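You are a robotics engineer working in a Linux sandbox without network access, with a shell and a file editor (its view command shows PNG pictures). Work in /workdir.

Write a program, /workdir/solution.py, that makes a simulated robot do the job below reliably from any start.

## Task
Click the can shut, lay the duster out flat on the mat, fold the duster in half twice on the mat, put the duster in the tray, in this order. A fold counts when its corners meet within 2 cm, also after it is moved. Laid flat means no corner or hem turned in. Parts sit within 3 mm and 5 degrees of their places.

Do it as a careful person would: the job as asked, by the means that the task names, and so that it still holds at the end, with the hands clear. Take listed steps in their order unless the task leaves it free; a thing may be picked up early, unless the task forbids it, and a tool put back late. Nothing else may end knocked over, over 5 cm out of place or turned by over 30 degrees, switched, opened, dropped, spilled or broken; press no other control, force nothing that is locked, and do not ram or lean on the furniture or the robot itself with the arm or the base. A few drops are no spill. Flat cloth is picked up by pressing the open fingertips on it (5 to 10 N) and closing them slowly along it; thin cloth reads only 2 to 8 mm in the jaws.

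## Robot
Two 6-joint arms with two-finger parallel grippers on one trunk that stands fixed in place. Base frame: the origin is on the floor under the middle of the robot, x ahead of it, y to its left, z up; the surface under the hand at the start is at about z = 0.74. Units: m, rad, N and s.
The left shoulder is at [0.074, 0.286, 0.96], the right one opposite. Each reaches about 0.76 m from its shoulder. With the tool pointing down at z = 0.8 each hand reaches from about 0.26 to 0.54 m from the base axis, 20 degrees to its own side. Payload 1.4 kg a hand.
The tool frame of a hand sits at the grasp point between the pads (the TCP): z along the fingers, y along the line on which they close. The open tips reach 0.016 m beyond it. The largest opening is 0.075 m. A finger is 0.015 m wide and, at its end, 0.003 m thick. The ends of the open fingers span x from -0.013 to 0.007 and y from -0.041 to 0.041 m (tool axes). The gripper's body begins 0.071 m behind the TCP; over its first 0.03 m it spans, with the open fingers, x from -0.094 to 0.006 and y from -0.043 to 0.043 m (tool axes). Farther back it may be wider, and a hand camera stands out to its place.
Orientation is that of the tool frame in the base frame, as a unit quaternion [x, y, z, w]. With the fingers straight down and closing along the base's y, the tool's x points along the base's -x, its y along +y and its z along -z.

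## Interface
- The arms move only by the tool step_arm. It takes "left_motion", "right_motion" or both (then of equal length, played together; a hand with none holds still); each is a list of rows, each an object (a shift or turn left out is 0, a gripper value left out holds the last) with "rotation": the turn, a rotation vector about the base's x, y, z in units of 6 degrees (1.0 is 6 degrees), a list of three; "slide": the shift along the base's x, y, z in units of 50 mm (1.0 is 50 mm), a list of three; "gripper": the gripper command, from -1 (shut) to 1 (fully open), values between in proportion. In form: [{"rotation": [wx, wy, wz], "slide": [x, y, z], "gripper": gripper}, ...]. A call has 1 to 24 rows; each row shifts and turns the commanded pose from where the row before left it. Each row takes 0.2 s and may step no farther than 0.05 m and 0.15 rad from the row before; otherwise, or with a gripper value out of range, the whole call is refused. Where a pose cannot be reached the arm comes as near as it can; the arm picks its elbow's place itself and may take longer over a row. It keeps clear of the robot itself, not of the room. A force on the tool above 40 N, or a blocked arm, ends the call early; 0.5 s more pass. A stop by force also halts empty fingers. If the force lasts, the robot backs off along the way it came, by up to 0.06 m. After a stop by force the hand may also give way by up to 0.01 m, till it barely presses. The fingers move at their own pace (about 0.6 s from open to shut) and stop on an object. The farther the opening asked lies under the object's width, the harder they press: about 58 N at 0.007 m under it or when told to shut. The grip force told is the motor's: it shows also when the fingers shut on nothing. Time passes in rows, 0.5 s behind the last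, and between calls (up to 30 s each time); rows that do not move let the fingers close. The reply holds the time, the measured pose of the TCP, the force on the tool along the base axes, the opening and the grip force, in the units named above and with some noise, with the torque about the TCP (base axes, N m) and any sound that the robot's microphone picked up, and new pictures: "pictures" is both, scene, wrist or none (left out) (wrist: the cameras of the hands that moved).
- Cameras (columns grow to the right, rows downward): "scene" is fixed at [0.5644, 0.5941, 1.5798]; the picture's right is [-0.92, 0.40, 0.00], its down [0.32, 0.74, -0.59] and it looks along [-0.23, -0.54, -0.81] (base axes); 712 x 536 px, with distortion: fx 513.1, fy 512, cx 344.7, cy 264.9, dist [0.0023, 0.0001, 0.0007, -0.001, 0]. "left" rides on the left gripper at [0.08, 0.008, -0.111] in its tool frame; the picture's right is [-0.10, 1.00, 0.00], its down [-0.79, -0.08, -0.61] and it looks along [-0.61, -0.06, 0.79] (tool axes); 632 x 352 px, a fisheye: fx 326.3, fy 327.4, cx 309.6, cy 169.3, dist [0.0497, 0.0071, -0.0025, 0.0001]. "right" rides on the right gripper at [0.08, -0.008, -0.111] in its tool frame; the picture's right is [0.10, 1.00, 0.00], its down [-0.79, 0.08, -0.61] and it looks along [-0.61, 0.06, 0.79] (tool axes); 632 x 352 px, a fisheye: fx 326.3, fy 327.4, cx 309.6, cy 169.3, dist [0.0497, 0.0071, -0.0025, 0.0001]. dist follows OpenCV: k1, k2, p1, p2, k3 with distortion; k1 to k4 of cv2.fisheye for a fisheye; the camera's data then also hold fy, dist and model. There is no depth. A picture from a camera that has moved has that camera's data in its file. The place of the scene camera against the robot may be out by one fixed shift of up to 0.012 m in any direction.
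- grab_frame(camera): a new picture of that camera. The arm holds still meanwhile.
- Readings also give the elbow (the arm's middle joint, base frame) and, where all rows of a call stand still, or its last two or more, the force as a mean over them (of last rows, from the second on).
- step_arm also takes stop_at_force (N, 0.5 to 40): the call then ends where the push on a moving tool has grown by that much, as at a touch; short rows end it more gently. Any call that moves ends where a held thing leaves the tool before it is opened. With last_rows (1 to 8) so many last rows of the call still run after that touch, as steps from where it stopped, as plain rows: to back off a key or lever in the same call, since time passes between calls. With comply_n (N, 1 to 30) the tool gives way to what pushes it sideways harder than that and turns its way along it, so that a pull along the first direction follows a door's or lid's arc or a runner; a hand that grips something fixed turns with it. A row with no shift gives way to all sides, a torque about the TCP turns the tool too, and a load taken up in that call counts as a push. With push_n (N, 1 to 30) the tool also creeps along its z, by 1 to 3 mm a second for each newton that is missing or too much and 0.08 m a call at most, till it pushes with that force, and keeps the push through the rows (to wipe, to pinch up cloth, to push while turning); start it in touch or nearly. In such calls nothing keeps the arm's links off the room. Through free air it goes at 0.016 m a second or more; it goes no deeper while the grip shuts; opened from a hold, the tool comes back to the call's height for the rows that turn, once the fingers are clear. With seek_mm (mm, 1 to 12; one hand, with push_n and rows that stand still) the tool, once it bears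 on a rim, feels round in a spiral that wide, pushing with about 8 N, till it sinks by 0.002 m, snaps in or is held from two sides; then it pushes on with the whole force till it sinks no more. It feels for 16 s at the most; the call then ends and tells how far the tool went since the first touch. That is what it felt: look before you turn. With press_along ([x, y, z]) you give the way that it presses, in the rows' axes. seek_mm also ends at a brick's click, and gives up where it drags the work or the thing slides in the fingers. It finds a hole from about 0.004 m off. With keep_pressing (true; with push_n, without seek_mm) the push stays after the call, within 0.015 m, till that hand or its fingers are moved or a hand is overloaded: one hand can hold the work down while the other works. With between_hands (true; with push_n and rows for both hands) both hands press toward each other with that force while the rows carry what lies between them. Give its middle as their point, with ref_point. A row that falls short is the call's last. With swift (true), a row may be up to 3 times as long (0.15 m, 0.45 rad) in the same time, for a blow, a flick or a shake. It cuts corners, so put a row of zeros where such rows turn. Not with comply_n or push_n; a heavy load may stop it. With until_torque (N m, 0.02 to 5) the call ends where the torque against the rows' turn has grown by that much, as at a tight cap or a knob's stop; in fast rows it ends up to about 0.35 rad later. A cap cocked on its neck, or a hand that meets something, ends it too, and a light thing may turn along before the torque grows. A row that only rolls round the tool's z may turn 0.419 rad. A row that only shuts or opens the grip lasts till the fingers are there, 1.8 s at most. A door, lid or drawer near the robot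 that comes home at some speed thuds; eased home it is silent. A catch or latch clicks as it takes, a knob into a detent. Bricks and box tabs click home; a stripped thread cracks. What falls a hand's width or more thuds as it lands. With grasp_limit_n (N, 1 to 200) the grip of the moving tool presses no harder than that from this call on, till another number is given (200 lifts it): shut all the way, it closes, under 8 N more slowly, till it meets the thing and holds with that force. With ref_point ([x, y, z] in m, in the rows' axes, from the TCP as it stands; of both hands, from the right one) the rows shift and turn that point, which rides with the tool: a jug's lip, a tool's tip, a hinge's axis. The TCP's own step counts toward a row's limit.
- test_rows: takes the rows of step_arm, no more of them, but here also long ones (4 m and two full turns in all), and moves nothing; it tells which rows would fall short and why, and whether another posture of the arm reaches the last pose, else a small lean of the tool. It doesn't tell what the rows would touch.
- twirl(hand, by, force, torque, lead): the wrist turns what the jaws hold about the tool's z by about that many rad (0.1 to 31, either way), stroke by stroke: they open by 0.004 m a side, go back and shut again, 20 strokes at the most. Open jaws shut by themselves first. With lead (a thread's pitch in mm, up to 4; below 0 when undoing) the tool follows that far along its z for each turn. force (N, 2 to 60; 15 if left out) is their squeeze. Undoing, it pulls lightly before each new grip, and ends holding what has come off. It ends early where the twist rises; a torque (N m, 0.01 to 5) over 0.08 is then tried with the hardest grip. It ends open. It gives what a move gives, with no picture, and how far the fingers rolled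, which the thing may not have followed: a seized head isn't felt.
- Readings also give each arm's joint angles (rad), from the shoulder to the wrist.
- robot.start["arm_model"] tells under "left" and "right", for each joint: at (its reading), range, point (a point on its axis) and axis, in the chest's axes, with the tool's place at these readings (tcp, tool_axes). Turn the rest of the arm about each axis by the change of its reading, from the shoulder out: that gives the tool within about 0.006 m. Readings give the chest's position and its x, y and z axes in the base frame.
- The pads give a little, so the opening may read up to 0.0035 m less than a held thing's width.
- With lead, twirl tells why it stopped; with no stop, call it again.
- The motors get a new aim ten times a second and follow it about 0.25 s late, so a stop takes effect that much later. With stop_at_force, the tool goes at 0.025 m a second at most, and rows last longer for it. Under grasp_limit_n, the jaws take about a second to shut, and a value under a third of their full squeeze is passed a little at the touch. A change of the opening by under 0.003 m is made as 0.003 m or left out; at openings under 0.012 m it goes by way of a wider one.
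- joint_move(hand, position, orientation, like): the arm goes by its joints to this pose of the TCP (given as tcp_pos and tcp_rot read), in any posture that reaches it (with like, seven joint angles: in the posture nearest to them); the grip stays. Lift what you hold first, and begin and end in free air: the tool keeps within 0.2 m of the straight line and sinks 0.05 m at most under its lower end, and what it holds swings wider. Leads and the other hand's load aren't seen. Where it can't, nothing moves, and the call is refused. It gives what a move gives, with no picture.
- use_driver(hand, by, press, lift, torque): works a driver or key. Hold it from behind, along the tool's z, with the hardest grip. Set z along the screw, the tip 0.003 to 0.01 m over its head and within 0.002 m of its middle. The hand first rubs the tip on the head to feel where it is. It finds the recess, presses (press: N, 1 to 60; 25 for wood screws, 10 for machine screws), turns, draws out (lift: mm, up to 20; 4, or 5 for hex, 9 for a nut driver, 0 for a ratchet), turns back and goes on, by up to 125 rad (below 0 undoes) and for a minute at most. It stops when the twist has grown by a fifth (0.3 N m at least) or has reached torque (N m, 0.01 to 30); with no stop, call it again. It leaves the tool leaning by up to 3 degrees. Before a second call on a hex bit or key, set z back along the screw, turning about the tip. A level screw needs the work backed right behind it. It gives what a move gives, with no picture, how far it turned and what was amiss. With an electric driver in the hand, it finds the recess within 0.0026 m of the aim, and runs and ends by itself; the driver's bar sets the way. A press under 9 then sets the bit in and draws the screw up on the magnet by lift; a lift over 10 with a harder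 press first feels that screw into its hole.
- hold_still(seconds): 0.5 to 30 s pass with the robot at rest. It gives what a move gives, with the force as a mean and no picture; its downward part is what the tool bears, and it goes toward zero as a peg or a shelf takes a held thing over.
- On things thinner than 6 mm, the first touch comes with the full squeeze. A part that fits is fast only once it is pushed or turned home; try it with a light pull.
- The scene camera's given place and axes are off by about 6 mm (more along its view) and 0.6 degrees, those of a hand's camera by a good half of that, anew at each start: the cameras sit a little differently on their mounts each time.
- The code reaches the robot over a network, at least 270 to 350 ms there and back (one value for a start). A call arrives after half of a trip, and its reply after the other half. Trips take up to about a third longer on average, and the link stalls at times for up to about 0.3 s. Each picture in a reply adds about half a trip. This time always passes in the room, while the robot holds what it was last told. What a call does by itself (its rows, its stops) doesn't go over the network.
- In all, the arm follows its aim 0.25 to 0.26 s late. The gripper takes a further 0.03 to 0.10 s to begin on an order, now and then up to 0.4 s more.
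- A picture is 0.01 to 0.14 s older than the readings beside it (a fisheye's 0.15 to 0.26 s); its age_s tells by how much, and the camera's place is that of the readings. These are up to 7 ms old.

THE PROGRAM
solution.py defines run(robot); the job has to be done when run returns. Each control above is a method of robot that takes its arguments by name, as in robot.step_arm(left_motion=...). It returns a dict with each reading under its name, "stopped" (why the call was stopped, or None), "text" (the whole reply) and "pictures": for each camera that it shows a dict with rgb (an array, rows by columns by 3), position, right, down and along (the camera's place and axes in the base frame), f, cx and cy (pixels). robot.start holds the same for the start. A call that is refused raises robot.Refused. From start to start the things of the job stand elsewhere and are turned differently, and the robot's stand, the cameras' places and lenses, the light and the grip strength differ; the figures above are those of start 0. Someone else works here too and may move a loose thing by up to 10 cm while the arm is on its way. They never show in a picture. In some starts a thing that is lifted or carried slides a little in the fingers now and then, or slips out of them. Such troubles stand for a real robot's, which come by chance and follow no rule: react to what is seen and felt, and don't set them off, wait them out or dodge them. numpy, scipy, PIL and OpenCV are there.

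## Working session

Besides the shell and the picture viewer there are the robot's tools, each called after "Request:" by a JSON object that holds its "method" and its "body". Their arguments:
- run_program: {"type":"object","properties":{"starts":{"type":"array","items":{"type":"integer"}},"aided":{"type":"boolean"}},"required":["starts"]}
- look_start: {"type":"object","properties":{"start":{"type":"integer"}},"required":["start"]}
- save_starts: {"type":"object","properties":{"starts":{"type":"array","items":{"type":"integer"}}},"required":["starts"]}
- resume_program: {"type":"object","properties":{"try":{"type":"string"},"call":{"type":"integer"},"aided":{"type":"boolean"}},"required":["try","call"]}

Start 0 reads:
time: 0.0
left_tcp_pos: [0.2688, 0.0416, 0.9722]
left_tcp_rot: [0.006, 1.0, 0.001, 0.003]
left_wrist_force: [-0.1, 0.3, -0.4]
left_moment: [0.0, -0.01, 0.0]
left_opening: 0.0751
left_gripper_force: 0.1
left_joint angles: [0.799, 0.342, 0.0, 1.452, 1.344, 1.576, 0.787]
left_elbow: [0.136, 0.222, 1.2088]
right_tcp_pos: [0.3119, -0.2447, 0.9704]
right_tcp_rot: [-0.003, 1.0, -0.005, 0.001]
right_wrist_force: [0.5, -0.4, 0.0]
right_moment: [0.0, -0.02, -0.03]
right_opening: 0.0751
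right_gripper_force: 0.0
right_joint angles: [0.192, 0.11, 0.0, 1.747, 1.285, 1.581, 0.187]
right_elbow: [0.1081, -0.2911, 1.222]
chest position: [-0.0002, 0.0001, 0.9599]
chest axes: [[1.0, -0.0004, 0.0], [0.0004, 1.0, 0.0], [0.0, 0.0, 1.0]]
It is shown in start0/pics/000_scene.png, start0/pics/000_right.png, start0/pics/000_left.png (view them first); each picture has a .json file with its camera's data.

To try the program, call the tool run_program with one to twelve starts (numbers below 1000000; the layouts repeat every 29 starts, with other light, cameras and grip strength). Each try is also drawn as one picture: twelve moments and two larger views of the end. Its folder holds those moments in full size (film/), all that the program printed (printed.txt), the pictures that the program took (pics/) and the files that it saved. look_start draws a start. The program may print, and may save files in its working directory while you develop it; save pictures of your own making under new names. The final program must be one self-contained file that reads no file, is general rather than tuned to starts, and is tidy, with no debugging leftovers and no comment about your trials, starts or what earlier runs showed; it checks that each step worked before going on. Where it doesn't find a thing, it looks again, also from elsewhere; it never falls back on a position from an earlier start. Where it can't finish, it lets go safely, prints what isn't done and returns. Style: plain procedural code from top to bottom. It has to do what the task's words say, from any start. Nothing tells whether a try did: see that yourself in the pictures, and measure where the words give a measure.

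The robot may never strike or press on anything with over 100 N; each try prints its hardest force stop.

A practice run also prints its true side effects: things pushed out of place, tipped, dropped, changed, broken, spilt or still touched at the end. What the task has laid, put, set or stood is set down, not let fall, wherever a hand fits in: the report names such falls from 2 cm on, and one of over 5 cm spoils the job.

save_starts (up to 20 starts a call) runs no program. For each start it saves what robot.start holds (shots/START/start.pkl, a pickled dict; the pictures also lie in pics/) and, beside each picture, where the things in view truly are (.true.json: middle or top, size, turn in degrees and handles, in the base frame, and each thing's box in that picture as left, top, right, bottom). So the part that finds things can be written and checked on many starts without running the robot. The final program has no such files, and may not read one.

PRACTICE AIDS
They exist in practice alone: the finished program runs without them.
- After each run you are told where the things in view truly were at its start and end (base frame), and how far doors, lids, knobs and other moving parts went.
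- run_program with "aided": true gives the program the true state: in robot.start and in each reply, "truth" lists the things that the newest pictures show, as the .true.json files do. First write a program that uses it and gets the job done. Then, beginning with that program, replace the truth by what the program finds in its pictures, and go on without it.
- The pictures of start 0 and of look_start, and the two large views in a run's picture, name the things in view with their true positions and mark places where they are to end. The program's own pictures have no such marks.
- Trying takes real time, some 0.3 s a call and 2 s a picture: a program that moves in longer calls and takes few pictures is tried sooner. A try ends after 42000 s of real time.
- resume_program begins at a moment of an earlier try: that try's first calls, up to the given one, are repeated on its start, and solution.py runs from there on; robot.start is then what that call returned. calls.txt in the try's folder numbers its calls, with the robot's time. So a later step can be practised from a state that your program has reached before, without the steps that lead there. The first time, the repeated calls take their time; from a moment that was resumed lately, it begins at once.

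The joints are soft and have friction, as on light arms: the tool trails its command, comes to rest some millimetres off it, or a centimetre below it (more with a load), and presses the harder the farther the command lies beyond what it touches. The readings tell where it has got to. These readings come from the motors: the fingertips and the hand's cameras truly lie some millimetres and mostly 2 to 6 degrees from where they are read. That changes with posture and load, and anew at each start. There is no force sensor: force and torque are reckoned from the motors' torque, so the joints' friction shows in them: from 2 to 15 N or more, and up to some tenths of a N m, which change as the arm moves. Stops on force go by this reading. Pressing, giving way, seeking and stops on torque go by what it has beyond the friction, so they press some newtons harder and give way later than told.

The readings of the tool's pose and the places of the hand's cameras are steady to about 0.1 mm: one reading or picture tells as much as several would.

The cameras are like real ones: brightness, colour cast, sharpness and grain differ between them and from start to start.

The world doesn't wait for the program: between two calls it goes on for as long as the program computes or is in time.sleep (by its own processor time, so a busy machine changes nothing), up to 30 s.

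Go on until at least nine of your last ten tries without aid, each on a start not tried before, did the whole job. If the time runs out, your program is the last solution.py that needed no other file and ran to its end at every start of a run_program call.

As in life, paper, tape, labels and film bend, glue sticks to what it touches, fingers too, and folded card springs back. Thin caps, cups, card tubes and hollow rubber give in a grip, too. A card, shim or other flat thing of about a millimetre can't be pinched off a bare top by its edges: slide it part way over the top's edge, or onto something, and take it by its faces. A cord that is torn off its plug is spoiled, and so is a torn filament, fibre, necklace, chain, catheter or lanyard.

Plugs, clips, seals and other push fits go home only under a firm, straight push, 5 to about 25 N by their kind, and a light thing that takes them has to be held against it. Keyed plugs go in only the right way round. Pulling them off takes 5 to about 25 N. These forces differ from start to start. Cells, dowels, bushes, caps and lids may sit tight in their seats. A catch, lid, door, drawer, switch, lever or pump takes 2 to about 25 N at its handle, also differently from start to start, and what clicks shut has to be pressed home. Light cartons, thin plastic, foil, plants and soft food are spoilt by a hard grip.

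```bash
cd /workdir; ls -laR . | head -50; cat start0/pics/*.json; nproc; free -g; python3 -c "import cv2, scipy, numpy; print(cv2.__version__, scipy.__version__, numpy.__version__)"
```

```text
.:
total 16
drwxr-xr-x  4 agent agent 4096 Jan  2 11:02 .
drwxr-xr-x 22 root  root  4096 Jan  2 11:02 ..
drwxr-xr-x  2 agent agent 4096 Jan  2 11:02 pics
drwxr-xr-x  3 agent agent 4096 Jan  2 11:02 start0

./pics:
total 8
drwxr-xr-x 2 agent agent 4096 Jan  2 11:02 .
drwxr-xr-x 4 agent agent 4096 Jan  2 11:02 ..

./start0:
total 12
drwxr-xr-x 3 agent agent 4096 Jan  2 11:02 .
drwxr-xr-x 4 agent agent 4096 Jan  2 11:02 ..
drwxr-xr-x 2 agent agent 4096 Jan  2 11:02 pics

./start0/pics:
total 1032
drwxr-xr-x 2 agent agent   4096 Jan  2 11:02 .
drwxr-xr-x 3 agent agent   4096 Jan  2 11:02 ..
-rw-r--r-- 1 agent agent    273 Jan  1  1970 000_left.json
-rw-r--r-- 1 agent agent 261595 Jan  1  1970 000_left.png
-rw-r--r-- 1 agent agent    276 Jan  1  1970 000_right.json
-rw-r--r-- 1 agent agent 258764 Jan  1  1970 000_right.png
-rw-r--r-- 1 agent agent    274 Jan  1  1970 000_scene.json
-rw-r--r-- 1 agent agent 511752 Jan  1  1970 000_scene.png
{"position": [0.1884, 0.0502, 1.0831], "right": [0.1088, 0.994, 0.0026], "down": [0.7831, -0.0874, 0.6157], "along": [0.6123, -0.065, -0.7879], "f": 326.3, "cx": 309.6, "cy": 169.3, "fy": 327.4, "dist": [0.0497, 0.0071, -0.0025, 0.0001], "model": "fisheye", "age_s": 0.228}{"position": [0.2315, -0.2521, 1.0828], "right": [-0.1028, 0.9947, -0.0099], "down": [0.7856, 0.0873, 0.6125], "along": [0.6101, 0.0552, -0.7903], "f": 326.3, "cx": 309.6, "cy": 169.3, "fy": 327.4, "dist": [0.0497, 0.0071, -0.0025, 0.0001], "model": "fisheye", "age_s": 0.235}{"position": [0.5644, 0.5941, 1.5798], "right": [-0.9167, 0.3996, 0.0], "down": [0.3239, 0.7431, -0.5856],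 "along": [-0.234, -0.5368, -0.8106], "f": 513.1, "cx": 344.7, "cy": 264.9, "fy": 512.0, "dist": [0.0023, 0.0001, 0.0007, -0.001, 0], "model": "radial", "age_s": 0.086}2
               total        used        free      shared  buff/cache   available
Mem:               3           0           3           0           0           3
Swap:              0           0           0
4.12.0 1.16.1 2.3.5
```

View /workdir/start0/pics/000_scene.png

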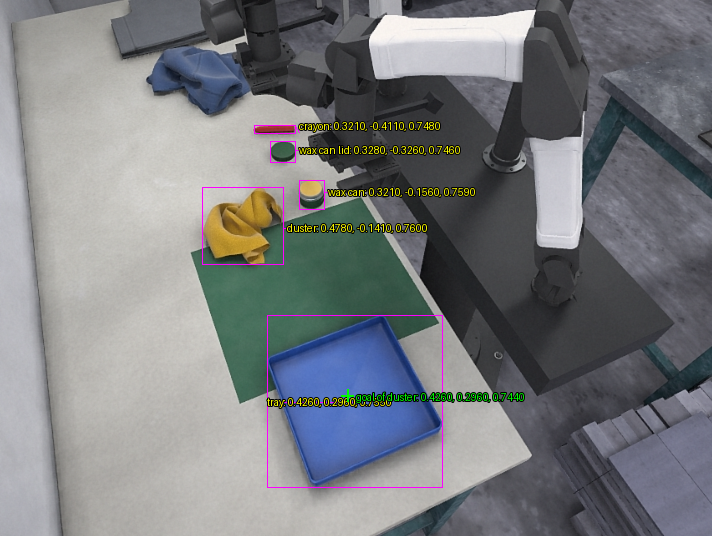

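View /workdir/start0/pics/000_right.png

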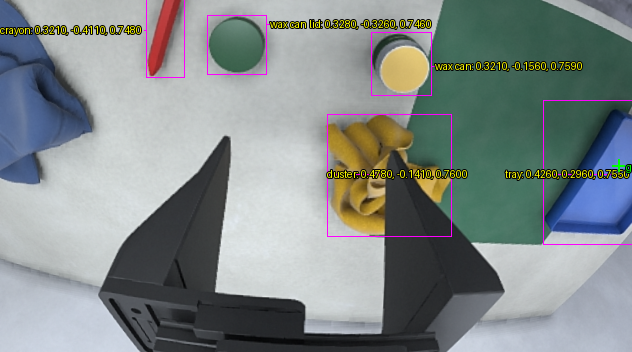

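View /workdir/start0/pics/000_left.png

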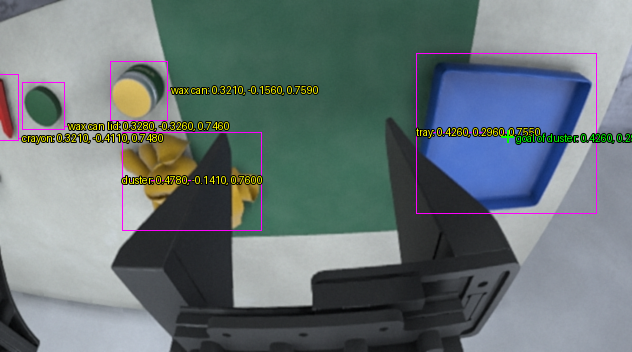

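Request:
{"method": "save_starts", "body": {"starts": [0,1,2,3,4,5,6,7,8,9,10,11,12,13,14,15,16,17,18,19]}}

```text
shots/0: start.pkl, pics/000_scene.true.json, pics/000_right.true.json, pics/000_left.true.json
shots/1: start.pkl, pics/000_scene.true.json, pics/000_right.true.json, pics/000_left.true.json
shots/2: start.pkl, pics/000_scene.true.json, pics/000_right.true.json, pics/000_left.true.json
shots/3: start.pkl, pics/000_scene.true.json, pics/000_right.true.json, pics/000_left.true.json
shots/4: start.pkl, pics/000_scene.true.json, pics/000_right.true.json, pics/000_left.true.json
shots/5: start.pkl, pics/000_scene.true.json, pics/000_right.true.json, pics/000_left.true.json
shots/6: start.pkl, pics/000_scene.true.json, pics/000_right.true.json, pics/000_left.true.json
shots/7: start.pkl, pics/000_scene.true.json, pics/000_right.true.json, pics/000_left.true.json
shots/8: start.pkl, pics/000_scene.true.json, pics/000_right.true.json, pics/000_left.true.json
shots/9: start.pkl, pics/000_scene.true.json, pics/000_right.true.json, pics/000_left.true.json
shots/10: start.pkl, pics/000_scene.true.json, pics/000_right.true.json, pics/000_left.true.json
shots/11: start.pkl, pics/000_scene.true.json, pics/000_right.true.json, pics/000_left.true.json
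shots/12: start.pkl, pics/000_scene.true.json, pics/000_right.true.json, pics/000_left.true.json
shots/13: start.pkl, pics/000_scene.true.json, pics/000_right.true.json, pics/000_left.true.json
shots/14: start.pkl, pics/000_scene.true.json, pics/000_right.true.json, pics/000_left.true.json
shots/15: start.pkl, pics/000_scene.true.json, pics/000_right.true.json, pics/000_left.true.json
shots/16: start.pkl, pics/000_scene.true.json, pics/000_right.true.json, pics/000_left.true.json
shots/17: start.pkl, pics/000_scene.true.json, pics/000_right.true.json, pics/000_left.true.json
shots/18: start.pkl, pics/000_scene.true.json, pics/000_right.true.json, pics/000_left.true.json
shots/19: start.pkl, pics/000_scene.true.json, pics/000_right.true.json, pics/000_left.true.json
```

```bash
cd /workdir; ls shots/0 shots/0/pics; cat shots/0/pics/000_scene.true.json; echo; python3 -c "
import pickle
d=pickle.load(open('shots/0/start.pkl','rb'))
for k,v in d.items():
    if k=='pictures':
        for c,p in v.items():
            print(c,{a:(b if a!='rgb' else b.shape) for a,b in p.items()})
    else: print(k,repr(v))
"
```

```text
shots/0:
pics
start.pkl

shots/0/pics:
000_left.json
000_left.png
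000_left.true.json
000_right.json
000_right.png
000_right.true.json
000_scene.json
000_scene.png
000_scene.true.json
{"time_s": 0.0, "things": [{"name": "wax can", "centre": [0.321, -0.156, 0.759], "size": [0.054, 0.054, 0.039], "yaw": -100.0, "tilt": 0, "foot_top_z": [0.74, 0.779], "box": [299, 180, 324, 209]}, {"name": "wax can lid", "centre": [0.328, -0.326, 0.746], "size": [0.058, 0.058, 0.013], "yaw": 99.0, "tilt": 0, "foot_top_z": [0.74, 0.753], "box": [270, 141, 295, 162]}, {"name": "duster", "centre": [0.478, -0.141, 0.76], "corners": [[0.409, -0.22, 0.752], [0.56, -0.081, 0.748], [0.473, -0.033, 0.742], [0.393, -0.158, 0.741]], "top_z": 0.808, "own_corners": [[0.409, -0.117, 0.741], [0.409, -0.22, 0.752], [0.515, -0.112, 0.741], [0.473, -0.033, 0.742]], "lies_open": 0.24, "box": [202, 187, 283, 264]}, {"name": "mat", "top": [0.41, 0.055, 0.74], "size": [0.348, 0.38], "yaw": -90.0}, {"name": "tray", "top": [0.426, 0.296, 0.744], "size": [0.214, 0.214], "yaw": -91.0}, {"name": "crayon", "centre": [0.321, -0.411, 0.748], "size": [0.1, 0.016, 0.018], "yaw": -20.0, "tilt": 30, "foot_top_z": [0.736, 0.759], "box": [254, 125, 295, 133]}, {"name": "tray", "centre": [0.426, 0.296, 0.755], "size": [0.225, 0.225, 0.03], "yaw": -91.0, "tilt": 0, "foot_top_z": [0.74, 0.77], "box": [267, 315, 442, 487]}]}
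stopped None
text 'time: 0.0\nleft_tcp_pos: [0.2688, 0.0416, 0.9722]\nleft_tcp_rot: [0.006, 1.0, 0.001, 0.003]\nleft_wrist_force: [-0.1, 0.3, -0.4]\nleft_moment: [0.0, -0.01, 0.0]\nleft_opening: 0.0751\nleft_gripper_force: 0.1\nleft_joint angles: [0.799, 0.342, 0.0, 1.452, 1.344, 1.576, 0.787]\nleft_elbow: [0.136, 0.222, 1.2088]\nright_tcp_pos: [0.3119, -0.2447, 0.9704]\nright_tcp_rot: [-0.003, 1.0, -0.005, 0.001]\nright_wrist_force: [0.5, -0.4, 0.0]\nright_moment: [0.0, -0.02, -0.03]\nright_opening: 0.0751\nright_gripper_force: 0.0\nright_joint angles: [0.192, 0.11, 0.0, 1.747, 1.285, 1.581, 0.187]\nright_elbow: [0.1081, -0.2911, 1.222]\nchest position: [-0.0002, 0.0001, 0.9599]\nchest axes: [[1.0, -0.0004, 0.0], [0.0004, 1.0, 0.0], [0.0, 0.0, 1.0]]'
time 0.0
left_tcp_pos [0.2688, 0.0416, 0.9722]
left_tcp_rot [0.006, 1.0, 0.001, 0.003]
left_wrist_force [-0.1, 0.3, -0.4]
left_moment [0.0, -0.01, 0.0]
left_opening 0.0751
left_gripper_force 0.1
left_joint angles [0.799, 0.342, 0.0, 1.452, 1.344, 1.576, 0.787]
left_elbow [0.136, 0.222, 1.2088]
right_tcp_pos [0.3119, -0.2447, 0.9704]
right_tcp_rot [-0.003, 1.0, -0.005, 0.001]
right_wrist_force [0.5, -0.4, 0.0]
right_moment [0.0, -0.02, -0.03]
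right_opening 0.0751
right_gripper_force 0.0
right_joint angles [0.192, 0.11, 0.0, 1.747, 1.285, 1.581, 0.187]
right_elbow [0.1081, -0.2911, 1.222]
chest position [-0.0002, 0.0001, 0.9599]
chest axes [[1.0, -0.0004, 0.0], [0.0004, 1.0, 0.0], [0.0, 0.0, 1.0]]
scene {'position': array([0.5644, 0.5941, 1.5798]), 'right': array([-0.9167,  0.3996,  0.    ]), 'down': array([ 0.3239,  0.7431, -0.5856]), 'along': array([-0.234 , -0.5368, -0.8106]), 'f': 513.1, 'cx': 344.7, 'cy': 264.9, 'fy': 512.0, 'dist': array([ 0.0023,  0.0001,  0.0007, -0.001 ,  0.    ]), 'model': 'radial', 'age_s': 0.086, 'rgb': (536, 712, 3)}
right {'position': array([ 0.2315, -0.2521,  1.0828]), 'right': array([-0.1028,  0.9947, -0.0099]), 'down': array([0.7856, 0.0873, 0.6125]), 'along': array([ 0.6101,  0.0552, -0.7903]), 'f': 326.3, 'cx': 309.6, 'cy': 169.3, 'fy': 327.4, 'dist': array([ 0.0497,  0.0071, -0.0025,  0.0001]), 'model': 'fisheye', 'age_s': 0.235, 'rgb': (352, 632, 3)}
left {'position': array([0.1884, 0.0502, 1.0831]), 'right': array([0.1088, 0.994 , 0.0026]), 'down': array([ 0.7831, -0.0874,  0.6157]), 'along': array([ 0.6123, -0.065 , -0.7879]), 'f': 326.3, 'cx': 309.6, 'cy': 169.3, 'fy': 327.4, 'dist': array([ 0.0497,  0.0071, -0.0025,  0.0001]), 'model': 'fisheye', 'age_s': 0.228, 'rgb': (352, 632, 3)}
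arm_model {'left': {'at': [0.79901, 0.34278, 0.0, 1.45176, 1.34355, 1.57586, 0.78784], 'range': [[-2.58309, 3.01942], [-1.53589, 2.05949], [0.0, 0.0], [0.03491, 3.05433], [-1.53589, 1.53589], [0.03491, 3.10669], [-2.05949, 2.05949]], 'point': [[0.06, 0.3, -0.0409], [0.0739, 0.2856, 0.0], [0.0739, 0.2856, 0.0], [0.1358, 0.2221, 0.2486], [0.3117, 0.0413, 0.2528], [0.3395, 0.0128, 0.179], [0.3121, 0.0412, 0.1435]], 'axis': [[0.0, 0.0, -1.0], [0.7167, 0.6974, 0.0], [0.0, 0.0, 0.0], [0.7167, 0.6974, 0.0], [0.7167, 0.6974, 0.0], [0.6974, -0.7167, 0.0036], [-0.0061, -0.0009, 1.0]], 'slides': [False, False, False, False, False, False, False], 'tcp': [0.2689, 0.0418, 0.0122], 'tool_axes': [[-0.9999, 0.0112, -0.0061], [0.0112, 0.9999, 0.001], [0.0061, 0.0009, -1.0]]}, 'right': {'at': [0.19199, 0.11048, 0.0, 1.74638, 1.28404, 1.58162, 0.18675], 'range': [[-2.58309, 3.01942], [-1.53589, 2.05949], [0.0, 0.0], [0.03491, 3.05433], [-1.53589, 1.53589], [0.03491, 3.10669], [-2.05949, 2.05949]], 'point': [[0.06, -0.3, -0.0409], [0.0796, -0.2962, 0.0], [0.0796, -0.2962, 0.0], [0.1082, -0.2906, 0.2624], [0.3556, -0.2425, 0.2508], [0.3944, -0.235, 0.1768], [0.3557, -0.2429, 0.1415]], 'axis': [[0.0, 0.0, 1.0], [-0.1908, 0.9816, 0.0], [0.0, 0.0, 0.0], [-0.1908, 0.9816, 0.0], [-0.1908, 0.9816, 0.0], [-0.9816, -0.1908, -0.0005], [0.0026, -0.0106, -0.9999]], 'slides': [False, False, False, False, False, False, False], 'tcp': [0.312, -0.2445, 0.0104], 'tool_axes': [[-1.0, -0.0053, -0.0025], [-0.0053, 0.9999, -0.0106], [0.0026, -0.0106, -0.9999]]}}
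```

Request:
{"method": "save_starts", "body": {"starts": [20,21,22,23,24,25,26,27,28,29,30,31,32,33,34,35,36,37,38,39]}}

```text
shots/20: start.pkl, pics/000_scene.true.json, pics/000_right.true.json, pics/000_left.true.json
shots/21: start.pkl, pics/000_scene.true.json, pics/000_right.true.json, pics/000_left.true.json
shots/22: start.pkl, pics/000_scene.true.json, pics/000_right.true.json, pics/000_left.true.json
shots/23: start.pkl, pics/000_scene.true.json, pics/000_right.true.json, pics/000_left.true.json
shots/24: start.pkl, pics/000_scene.true.json, pics/000_right.true.json, pics/000_left.true.json
shots/25: start.pkl, pics/000_scene.true.json, pics/000_right.true.json, pics/000_left.true.json
shots/26: start.pkl, pics/000_scene.true.json, pics/000_right.true.json, pics/000_left.true.json
shots/27: start.pkl, pics/000_scene.true.json, pics/000_right.true.json, pics/000_left.true.json
shots/28: start.pkl, pics/000_scene.true.json, pics/000_right.true.json, pics/000_left.true.json
shots/29: start.pkl, pics/000_scene.true.json, pics/000_right.true.json, pics/000_left.true.json
shots/30: start.pkl, pics/000_scene.true.json, pics/000_right.true.json, pics/000_left.true.json
shots/31: start.pkl, pics/000_scene.true.json, pics/000_right.true.json, pics/000_left.true.json
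shots/32: start.pkl, pics/000_scene.true.json, pics/000_right.true.json, pics/000_left.true.json
shots/33: start.pkl, pics/000_scene.true.json, pics/000_right.true.json, pics/000_left.true.json
shots/34: start.pkl, pics/000_scene.true.json, pics/000_right.true.json, pics/000_left.true.json
shots/35: start.pkl, pics/000_scene.true.json, pics/000_right.true.json, pics/000_left.true.json
shots/36: start.pkl, pics/000_scene.true.json, pics/000_right.true.json, pics/000_left.true.json
shots/37: start.pkl, pics/000_scene.true.json, pics/000_right.true.json, pics/000_left.true.json
shots/38: start.pkl, pics/000_scene.true.json, pics/000_right.true.json, pics/000_left.true.json
shots/39: start.pkl, pics/000_scene.true.json, pics/000_right.true.json, pics/000_left.true.json
```

```bash
cd /workdir; mkdir -p tmp; cat > tmp/mont.py <<'E'
import pickle, numpy as np, cv2, sys
def mont(ims,cols):
    while len(ims)%cols: ims.append(np.zeros_like(ims[0]))
    return np.vstack([np.hstack(ims[i:i+cols]) for i in range(0,len(ims),cols)])
for k in range(5):
    ims=[]
    for s in range(k*6,k*6+6):
        d=pickle.load(open(f'shots/{s}/start.pkl','rb'))
        im=d['pictures']['scene']['rgb'][...,::-1].copy()
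        im=cv2.resize(im,(712,536))
        cv2.putText(im,str(s),(10,30),0,1,(0,0,255),2)
        ims.append(im)
    cv2.imwrite(f'tmp/m{k}.png',mont(ims,3))
E
python3 tmp/mont.py
```

```text
(no output)
```

View /workdir/tmp/m0.png

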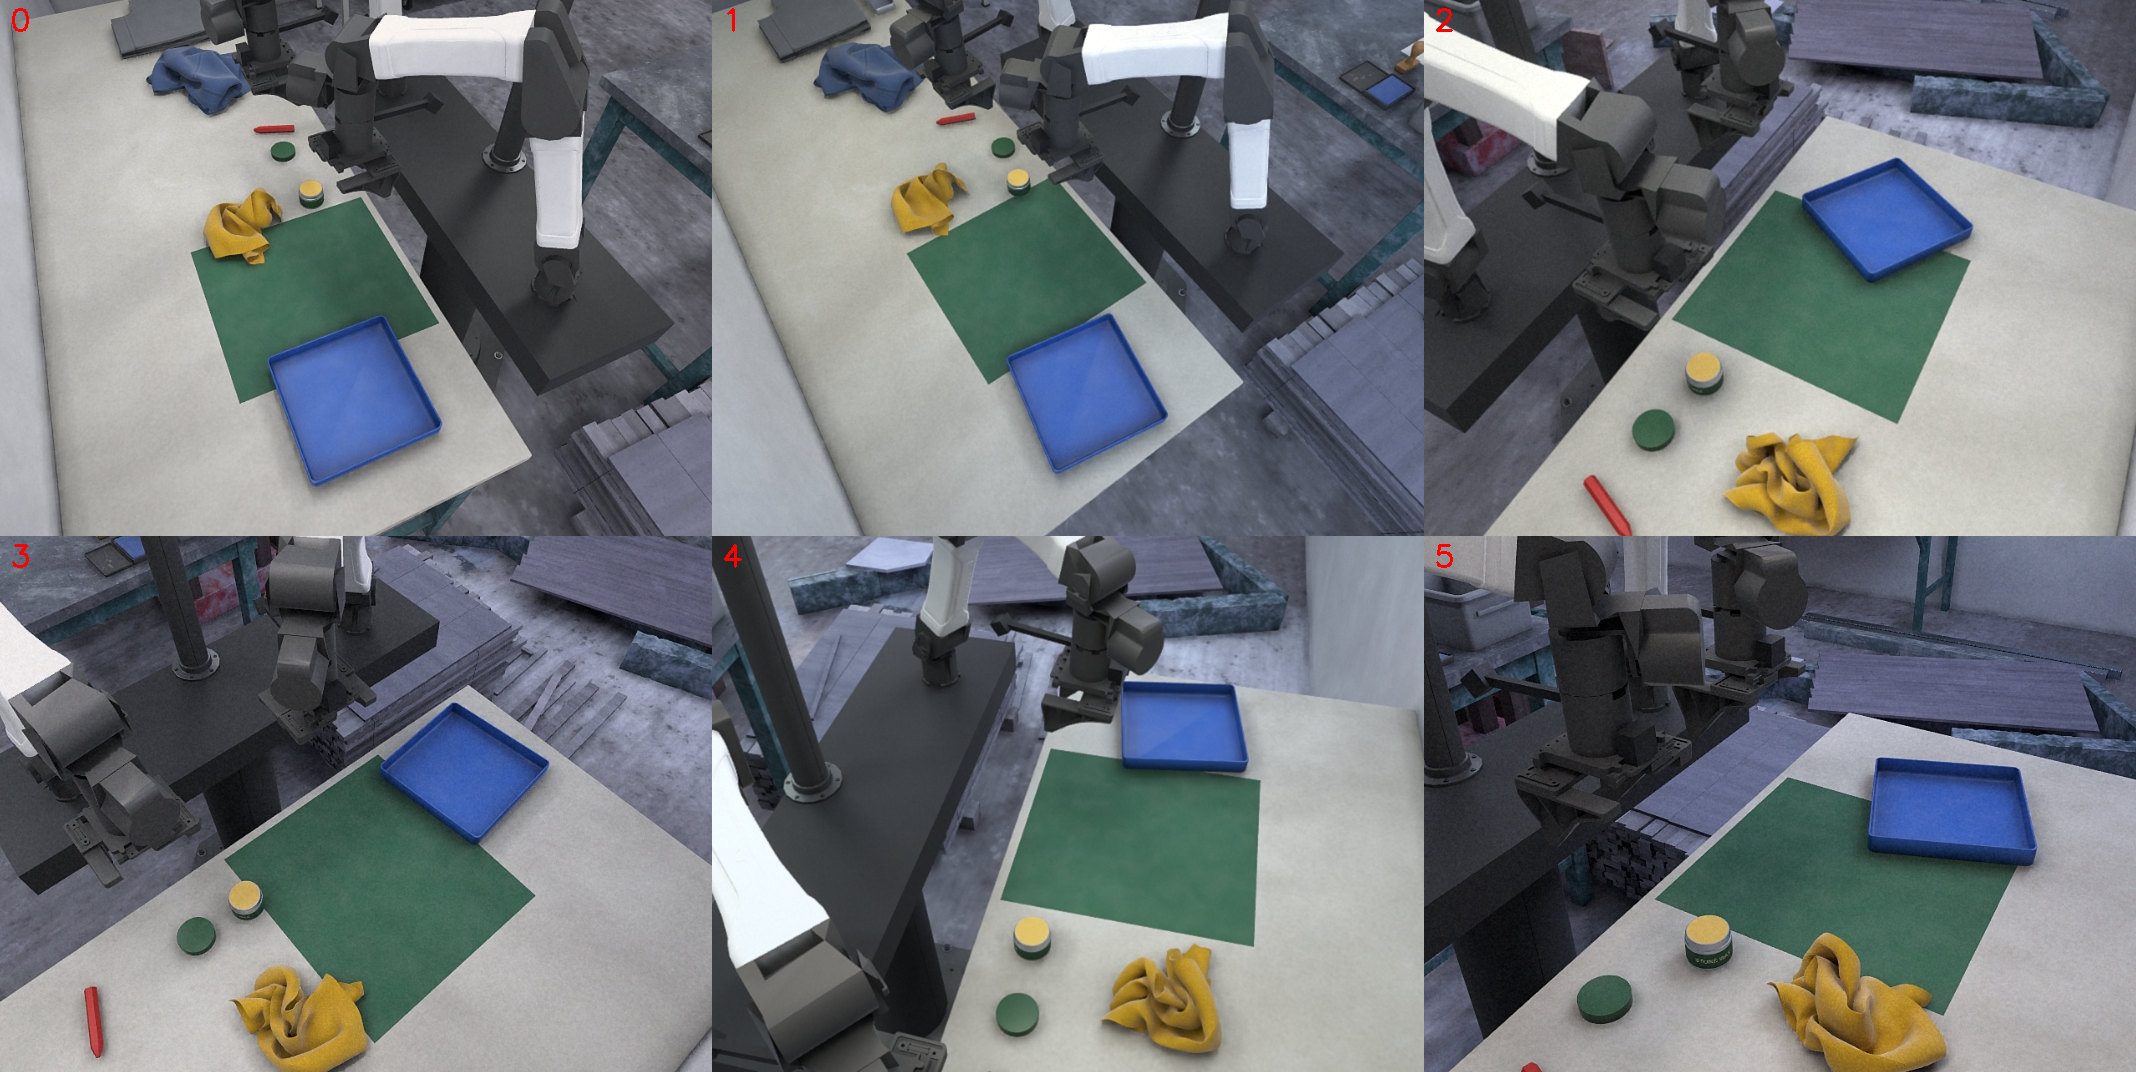

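View /workdir/tmp/m1.png

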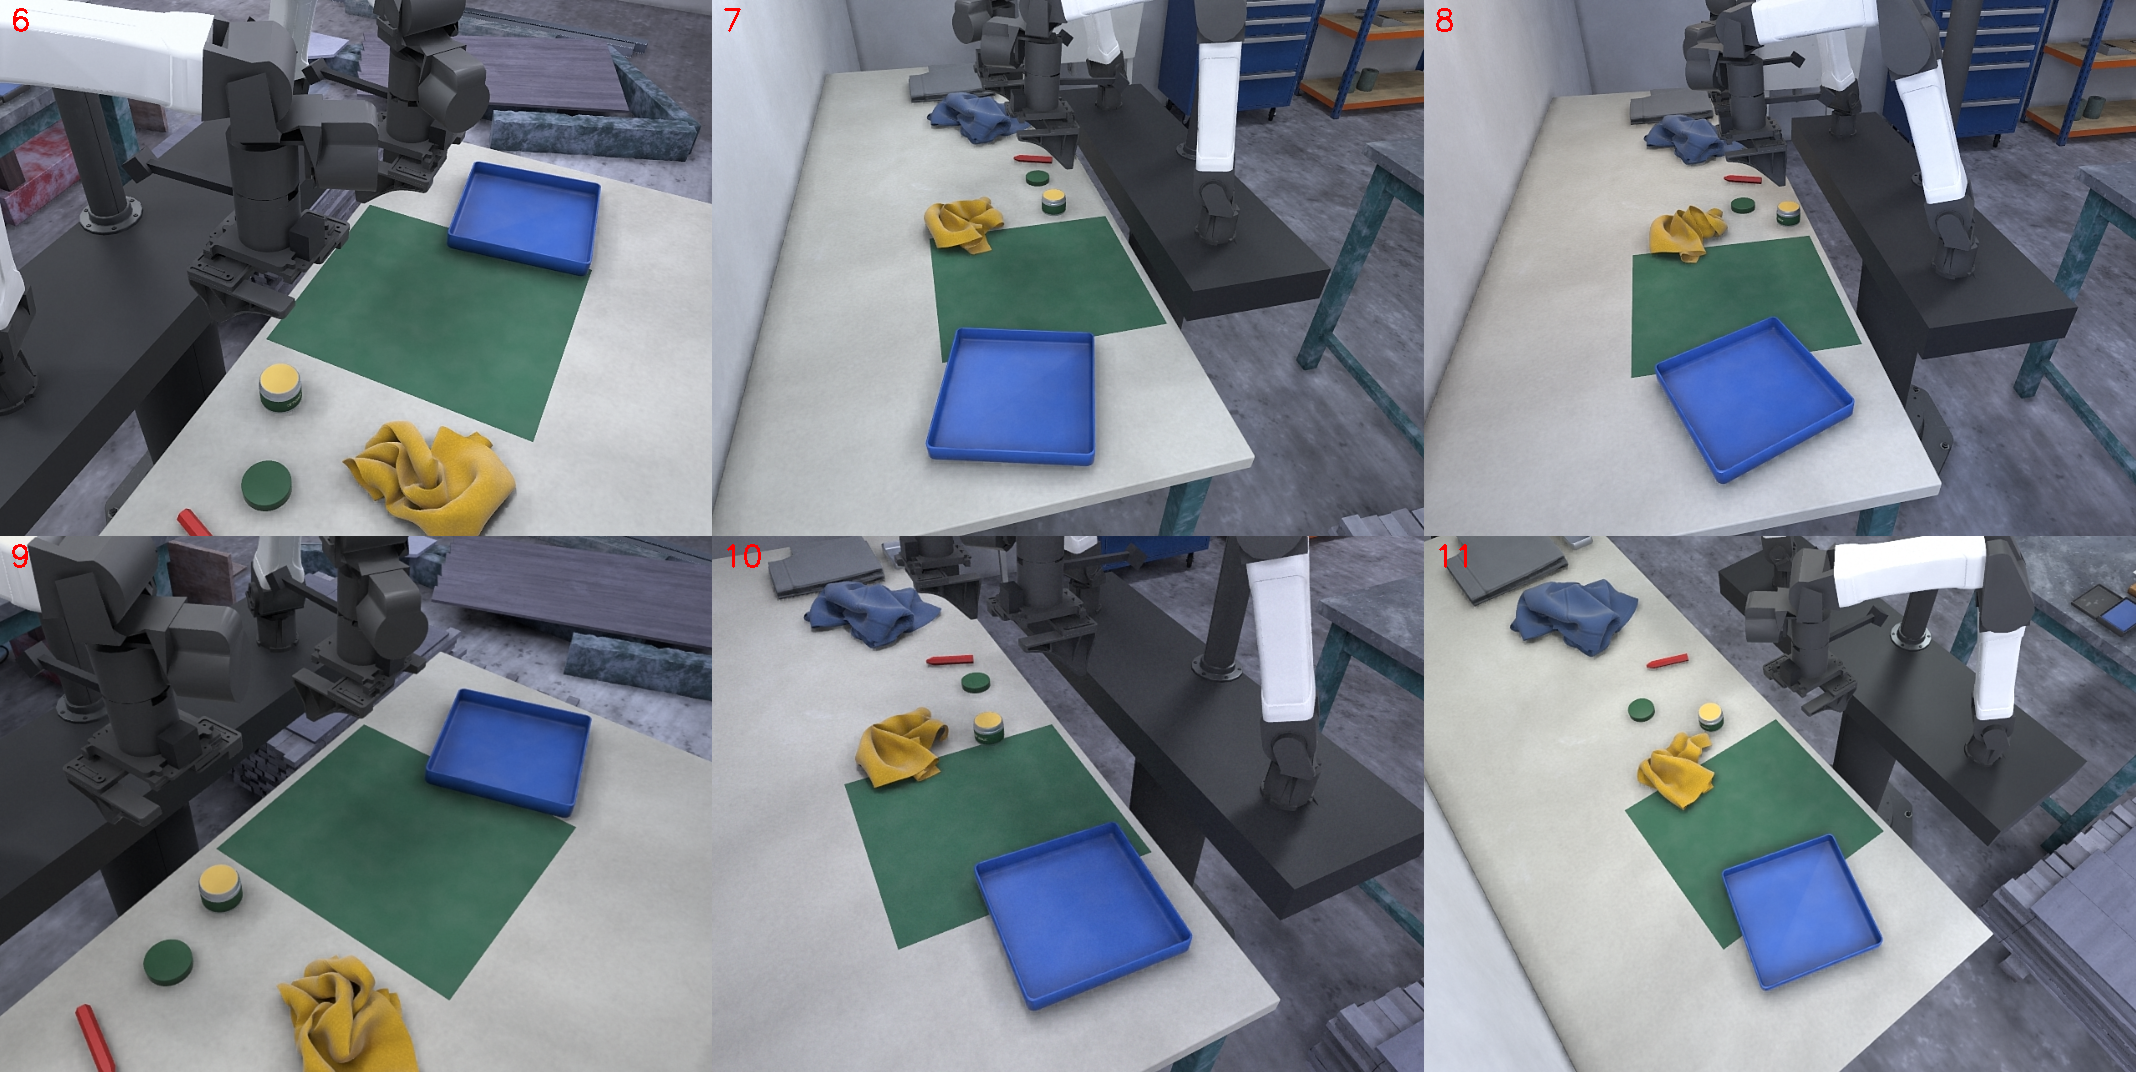

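```bash
cd /workdir; python3 -c "
import json,pickle
for s in range(40):
    t=json.load(open(f'shots/{s}/pics/000_scene.true.json'))['things']
    d=pickle.load(open(f'shots/{s}/start.pkl','rb'))
    o=''
    for x in t:
        n=x['name']
        if n=='duster': o+=f' D{x[\"centre\"][:2]} {x[\"lies_open\"]}'
        elif n=='mat': o+=f' M{x[\"top\"]} {x[\"size\"]} {x[\"yaw\"]:.0f}'
        elif n=='tray' and 'top' in x: o+=f' T{x[\"top\"][:2]} {x[\"size\"][0]} {x[\"yaw\"]:.0f}'
        elif n=='tray': pass
        elif 'can' in n: o+=f' {n[-3:]}{x[\"centre\"][:2]} {x[\"size\"][1:]}'
        else: o+=f' {n}{x[\"centre\"][:2]}'
    print(s,o.replace(', ',',').replace('0.','.'))
"
```

```text
0  can[.321,-.156] [.054,.039] lid[.328,-.326] [.058,.013] D[.478,-.141] .24 M[.41,.055,.74] [.348,.38] -90 T[.426,.296] .214 -91 crayon[.321,-.411]
1  can[.304,-.135] [.054,.039] lid[.271,-.26] [.058,.013] D[.491,-.223] .25 M[.41,.055,.74] [.348,.38] -90 T[.461,.342] .214 -100 crayon[.321,-.411]
2  can[.376,-.19] [.054,.039] lid[.358,-.295] [.058,.013] D[.562,-.27] .2 M[.46,.055,.74] [.348,.38] -90 T[.484,.249] .214 -122 crayon[.371,-.411]
3  can[.362,-.187] [.054,.039] lid[.356,-.28] [.058,.013] D[.559,-.236] .25 M[.46,.005,.74] [.348,.38] -90 T[.404,.27] .214 -84 crayon[.371,-.461]
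4  can[.335,-.138] [.054,.039] lid[.342,-.252] [.058,.013] D[.542,-.19] .21 M[.46,.105,.74] [.348,.38] -90 T[.498,.383] .214 -80 crayon[.371,-.361] blue shorts[.475,-.625]
5  can[.385,-.018] [.054,.039] lid[.328,-.136] [.058,.013] D[.566,-.032] .22 M[.46,.205,.74] [.348,.38] -90 T[.529,.399] .214 -69 crayon[.371,-.261]
6  can[.288,-.099] [.054,.039] lid[.339,-.221] [.058,.013] D[.506,-.135] .23 M[.41,.155,.74] [.348,.38] -90 T[.474,.404] .214 -83 crayon[.321,-.311]
7  can[.273,-.023] [.054,.039] lid[.28,-.162] [.058,.013] D[.476,.008] .26 M[.36,.205,.74] [.348,.38] -90 T[.446,.475] .214 -106 crayon[.271,-.261]
8  can[.249,-.092] [.054,.039] lid[.342,-.175] [.058,.013] D[.476,-.07] .24 M[.41,.155,.74] [.348,.38] -90 T[.421,.405] .214 -70 crayon[.321,-.311]
9  can[.284,-.077] [.054,.039] lid[.306,-.19] [.058,.013] D[.526,-.128] .24 M[.41,.155,.74] [.348,.38] -90 T[.449,.41] .214 -73 crayon[.321,-.311]
10  can[.336,-.135] [.054,.039] lid[.3,-.307] [.058,.013] D[.487,-.166] .25 M[.41,.055,.74] [.348,.38] -90 T[.367,.28] .214 -93 crayon[.322,-.411]
11  can[.387,-.15] [.054,.039] lid[.495,-.271] [.058,.013] D[.513,-.088] .22 M[.46,.105,.74] [.348,.38] -90 T[.502,.306] .214 -107 crayon[.371,-.361] blue shorts[.475,-.625]
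12  can[.394,-.357] [.054,.039] lid[.324,-.249] [.058,.013] D[.512,-.221] .25 M[.46,.005,.74] [.348,.38] -90 T[.453,.266] .214 -116 crayon[.371,-.461]
13  can[.354,-.148] [.054,.039] lid[.325,-.293] [.058,.013] D[.471,-.238] .24 M[.41,.055,.74] [.348,.38] -90 T[.463,.308] .214 -73 crayon[.321,-.411]
14  can[.288,-.114] [.054,.039] lid[.381,-.11] [.058,.013] D[.557,-.148] .22 M[.46,.105,.74] [.348,.38] -90 T[.396,.301] .214 -91 crayon[.371,-.361]
15  can[.212,-.103] [.054,.039] lid[.344,-.216] [.058,.013] D[.517,-.18] .25 M[.41,.105,.74] [.348,.38] -90 T[.363,.381] .214 -71 crayon[.321,-.361]
16  can[.38,-.133] [.054,.039] lid[.343,-.285] [.058,.013] D[.525,-.232] .29 M[.46,.055,.74] [.348,.38] -90 T[.555,.282] .214 -115 crayon[.371,-.411]
17  can[.312,-.273] [.054,.039] lid[.384,-.114] [.058,.013] D[.521,-.217] .24 M[.46,.105,.74] [.348,.38] -90 T[.554,.325] .214 -73 crayon[.371,-.361]
18  can[.321,-.09] [.054,.039] lid[.351,-.262] [.058,.013] D[.534,-.19] .22 M[.46,.105,.74] [.348,.38] -90 T[.508,.289] .214 -100 crayon[.371,-.361] blue shorts[.475,-.625]
19  can[.321,-.241] [.054,.039] lid[.329,-.331] [.058,.013] D[.474,-.296] .24 M[.41,.005,.74] [.348,.38] -90 T[.494,.267] .214 -84 crayon[.321,-.461]
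20  can[.355,-.06] [.054,.039] lid[.39,-.178] [.058,.013] D[.555,-.017] .24 M[.46,.205,.74] [.348,.38] -90 T[.506,.413] .214 -95 crayon[.371,-.261]
21  can[.376,-.226] [.054,.039] lid[.322,-.085] [.058,.013] D[.544,-.151] .21 M[.41,.155,.74] [.348,.38] -90 T[.441,.404] .214 -129 crayon[.321,-.311] blue shorts[.425,-.575]
22  can[.406,-.088] [.054,.039] lid[.335,-.253] [.058,.013] D[.525,-.137] .25 M[.46,.105,.74] [.348,.38] -90 T[.492,.333] .214 -110 crayon[.371,-.361]
23  can[.309,-.183] [.054,.039] lid[.305,-.274] [.058,.013] D[.497,-.127] .24 M[.46,.105,.74] [.348,.38] -90 T[.512,.312] .214 -67 crayon[.371,-.361]
24  can[.318,-.021] [.054,.039] lid[.482,-.193] [.058,.013] D[.539,-.009] .22 M[.46,.205,.74] [.348,.38] -90 T[.419,.401] .214 -95 blue shorts[.475,-.525] crayon[.371,-.261]
25  can[.404,-.12] [.054,.039] lid[.319,-.197] [.058,.013] D[.549,-.21] .25 M[.46,.105,.74] [.348,.38] -90 T[.425,.307] .214 -79 crayon[.371,-.361]
26  can[.322,-.033] [.054,.039] lid[.417,-.166] [.058,.013] D[.557,-.016] .23 M[.46,.205,.74] [.348,.38] -90 T[.44,.409] .214 -108 crayon[.371,-.261]
27  can[.293,-.144] [.054,.039] lid[.296,-.275] [.058,.013] D[.507,-.128] .22 M[.41,.055,.74] [.348,.38] -90 T[.403,.322] .214 -104 crayon[.321,-.411]
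28  can[.283,-.196] [.054,.039] lid[.217,-.286] [.058,.013] D[.441,-.258] .24 M[.36,.005,.74] [.348,.38] -90 T[.429,.245] .214 -64 crayon[.271,-.461]
29  can[.321,-.156] [.054,.039] lid[.328,-.326] [.058,.013] D[.478,-.141] .24 M[.41,.055,.74] [.348,.38] -90 T[.426,.296] .214 -91 crayon[.321,-.411]
30  can[.304,-.135] [.054,.039] lid[.271,-.26] [.058,.013] D[.491,-.223] .25 M[.41,.055,.74] [.348,.38] -90 T[.461,.342] .214 -100 crayon[.321,-.411] blue shorts[.425,-.675]
31  can[.376,-.19] [.054,.039] lid[.358,-.295] [.058,.013] D[.562,-.27] .2 M[.46,.055,.74] [.348,.38] -90 T[.484,.249] .214 -122 crayon[.371,-.411]
32  can[.362,-.187] [.054,.039] lid[.356,-.28] [.058,.013] D[.559,-.236] .25 M[.46,.005,.74] [.348,.38] -90 T[.404,.27] .214 -84 crayon[.371,-.461]
33  can[.335,-.138] [.054,.039] lid[.342,-.252] [.058,.013] D[.542,-.19] .21 M[.46,.105,.74] [.348,.38] -90 T[.498,.383] .214 -80 crayon[.371,-.361]
34  can[.385,-.018] [.054,.039] lid[.328,-.136] [.058,.013] D[.566,-.032] .22 M[.46,.205,.74] [.348,.38] -90 T[.529,.399] .214 -69 blue shorts[.475,-.525] crayon[.371,-.261]
35  can[.288,-.099] [.054,.039] lid[.339,-.221] [.058,.013] D[.506,-.135] .23 M[.41,.155,.74] [.348,.38] -90 T[.474,.404] .214 -83 crayon[.321,-.311]
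36  can[.273,-.023] [.054,.039] lid[.28,-.162] [.058,.013] D[.476,.008] .26 M[.36,.205,.74] [.348,.38] -90 T[.446,.476] .214 -106 crayon[.272,-.261]
37  can[.249,-.092] [.054,.039] lid[.342,-.175] [.058,.013] D[.476,-.07] .24 M[.41,.155,.74] [.348,.38] -90 T[.421,.405] .214 -70 crayon[.321,-.311]
38  can[.284,-.077] [.054,.039] lid[.306,-.19] [.058,.013] D[.526,-.128] .24 M[.41,.155,.74] [.348,.38] -90 T[.449,.411] .214 -73 crayon[.322,-.311]
39  can[.336,-.135] [.054,.039] lid[.3,-.307] [.058,.013] D[.487,-.166] .25 M[.41,.055,.74] [.348,.38] -90 T[.367,.279] .214 -93 crayon[.321,-.411] blue shorts[.425,-.675]
```

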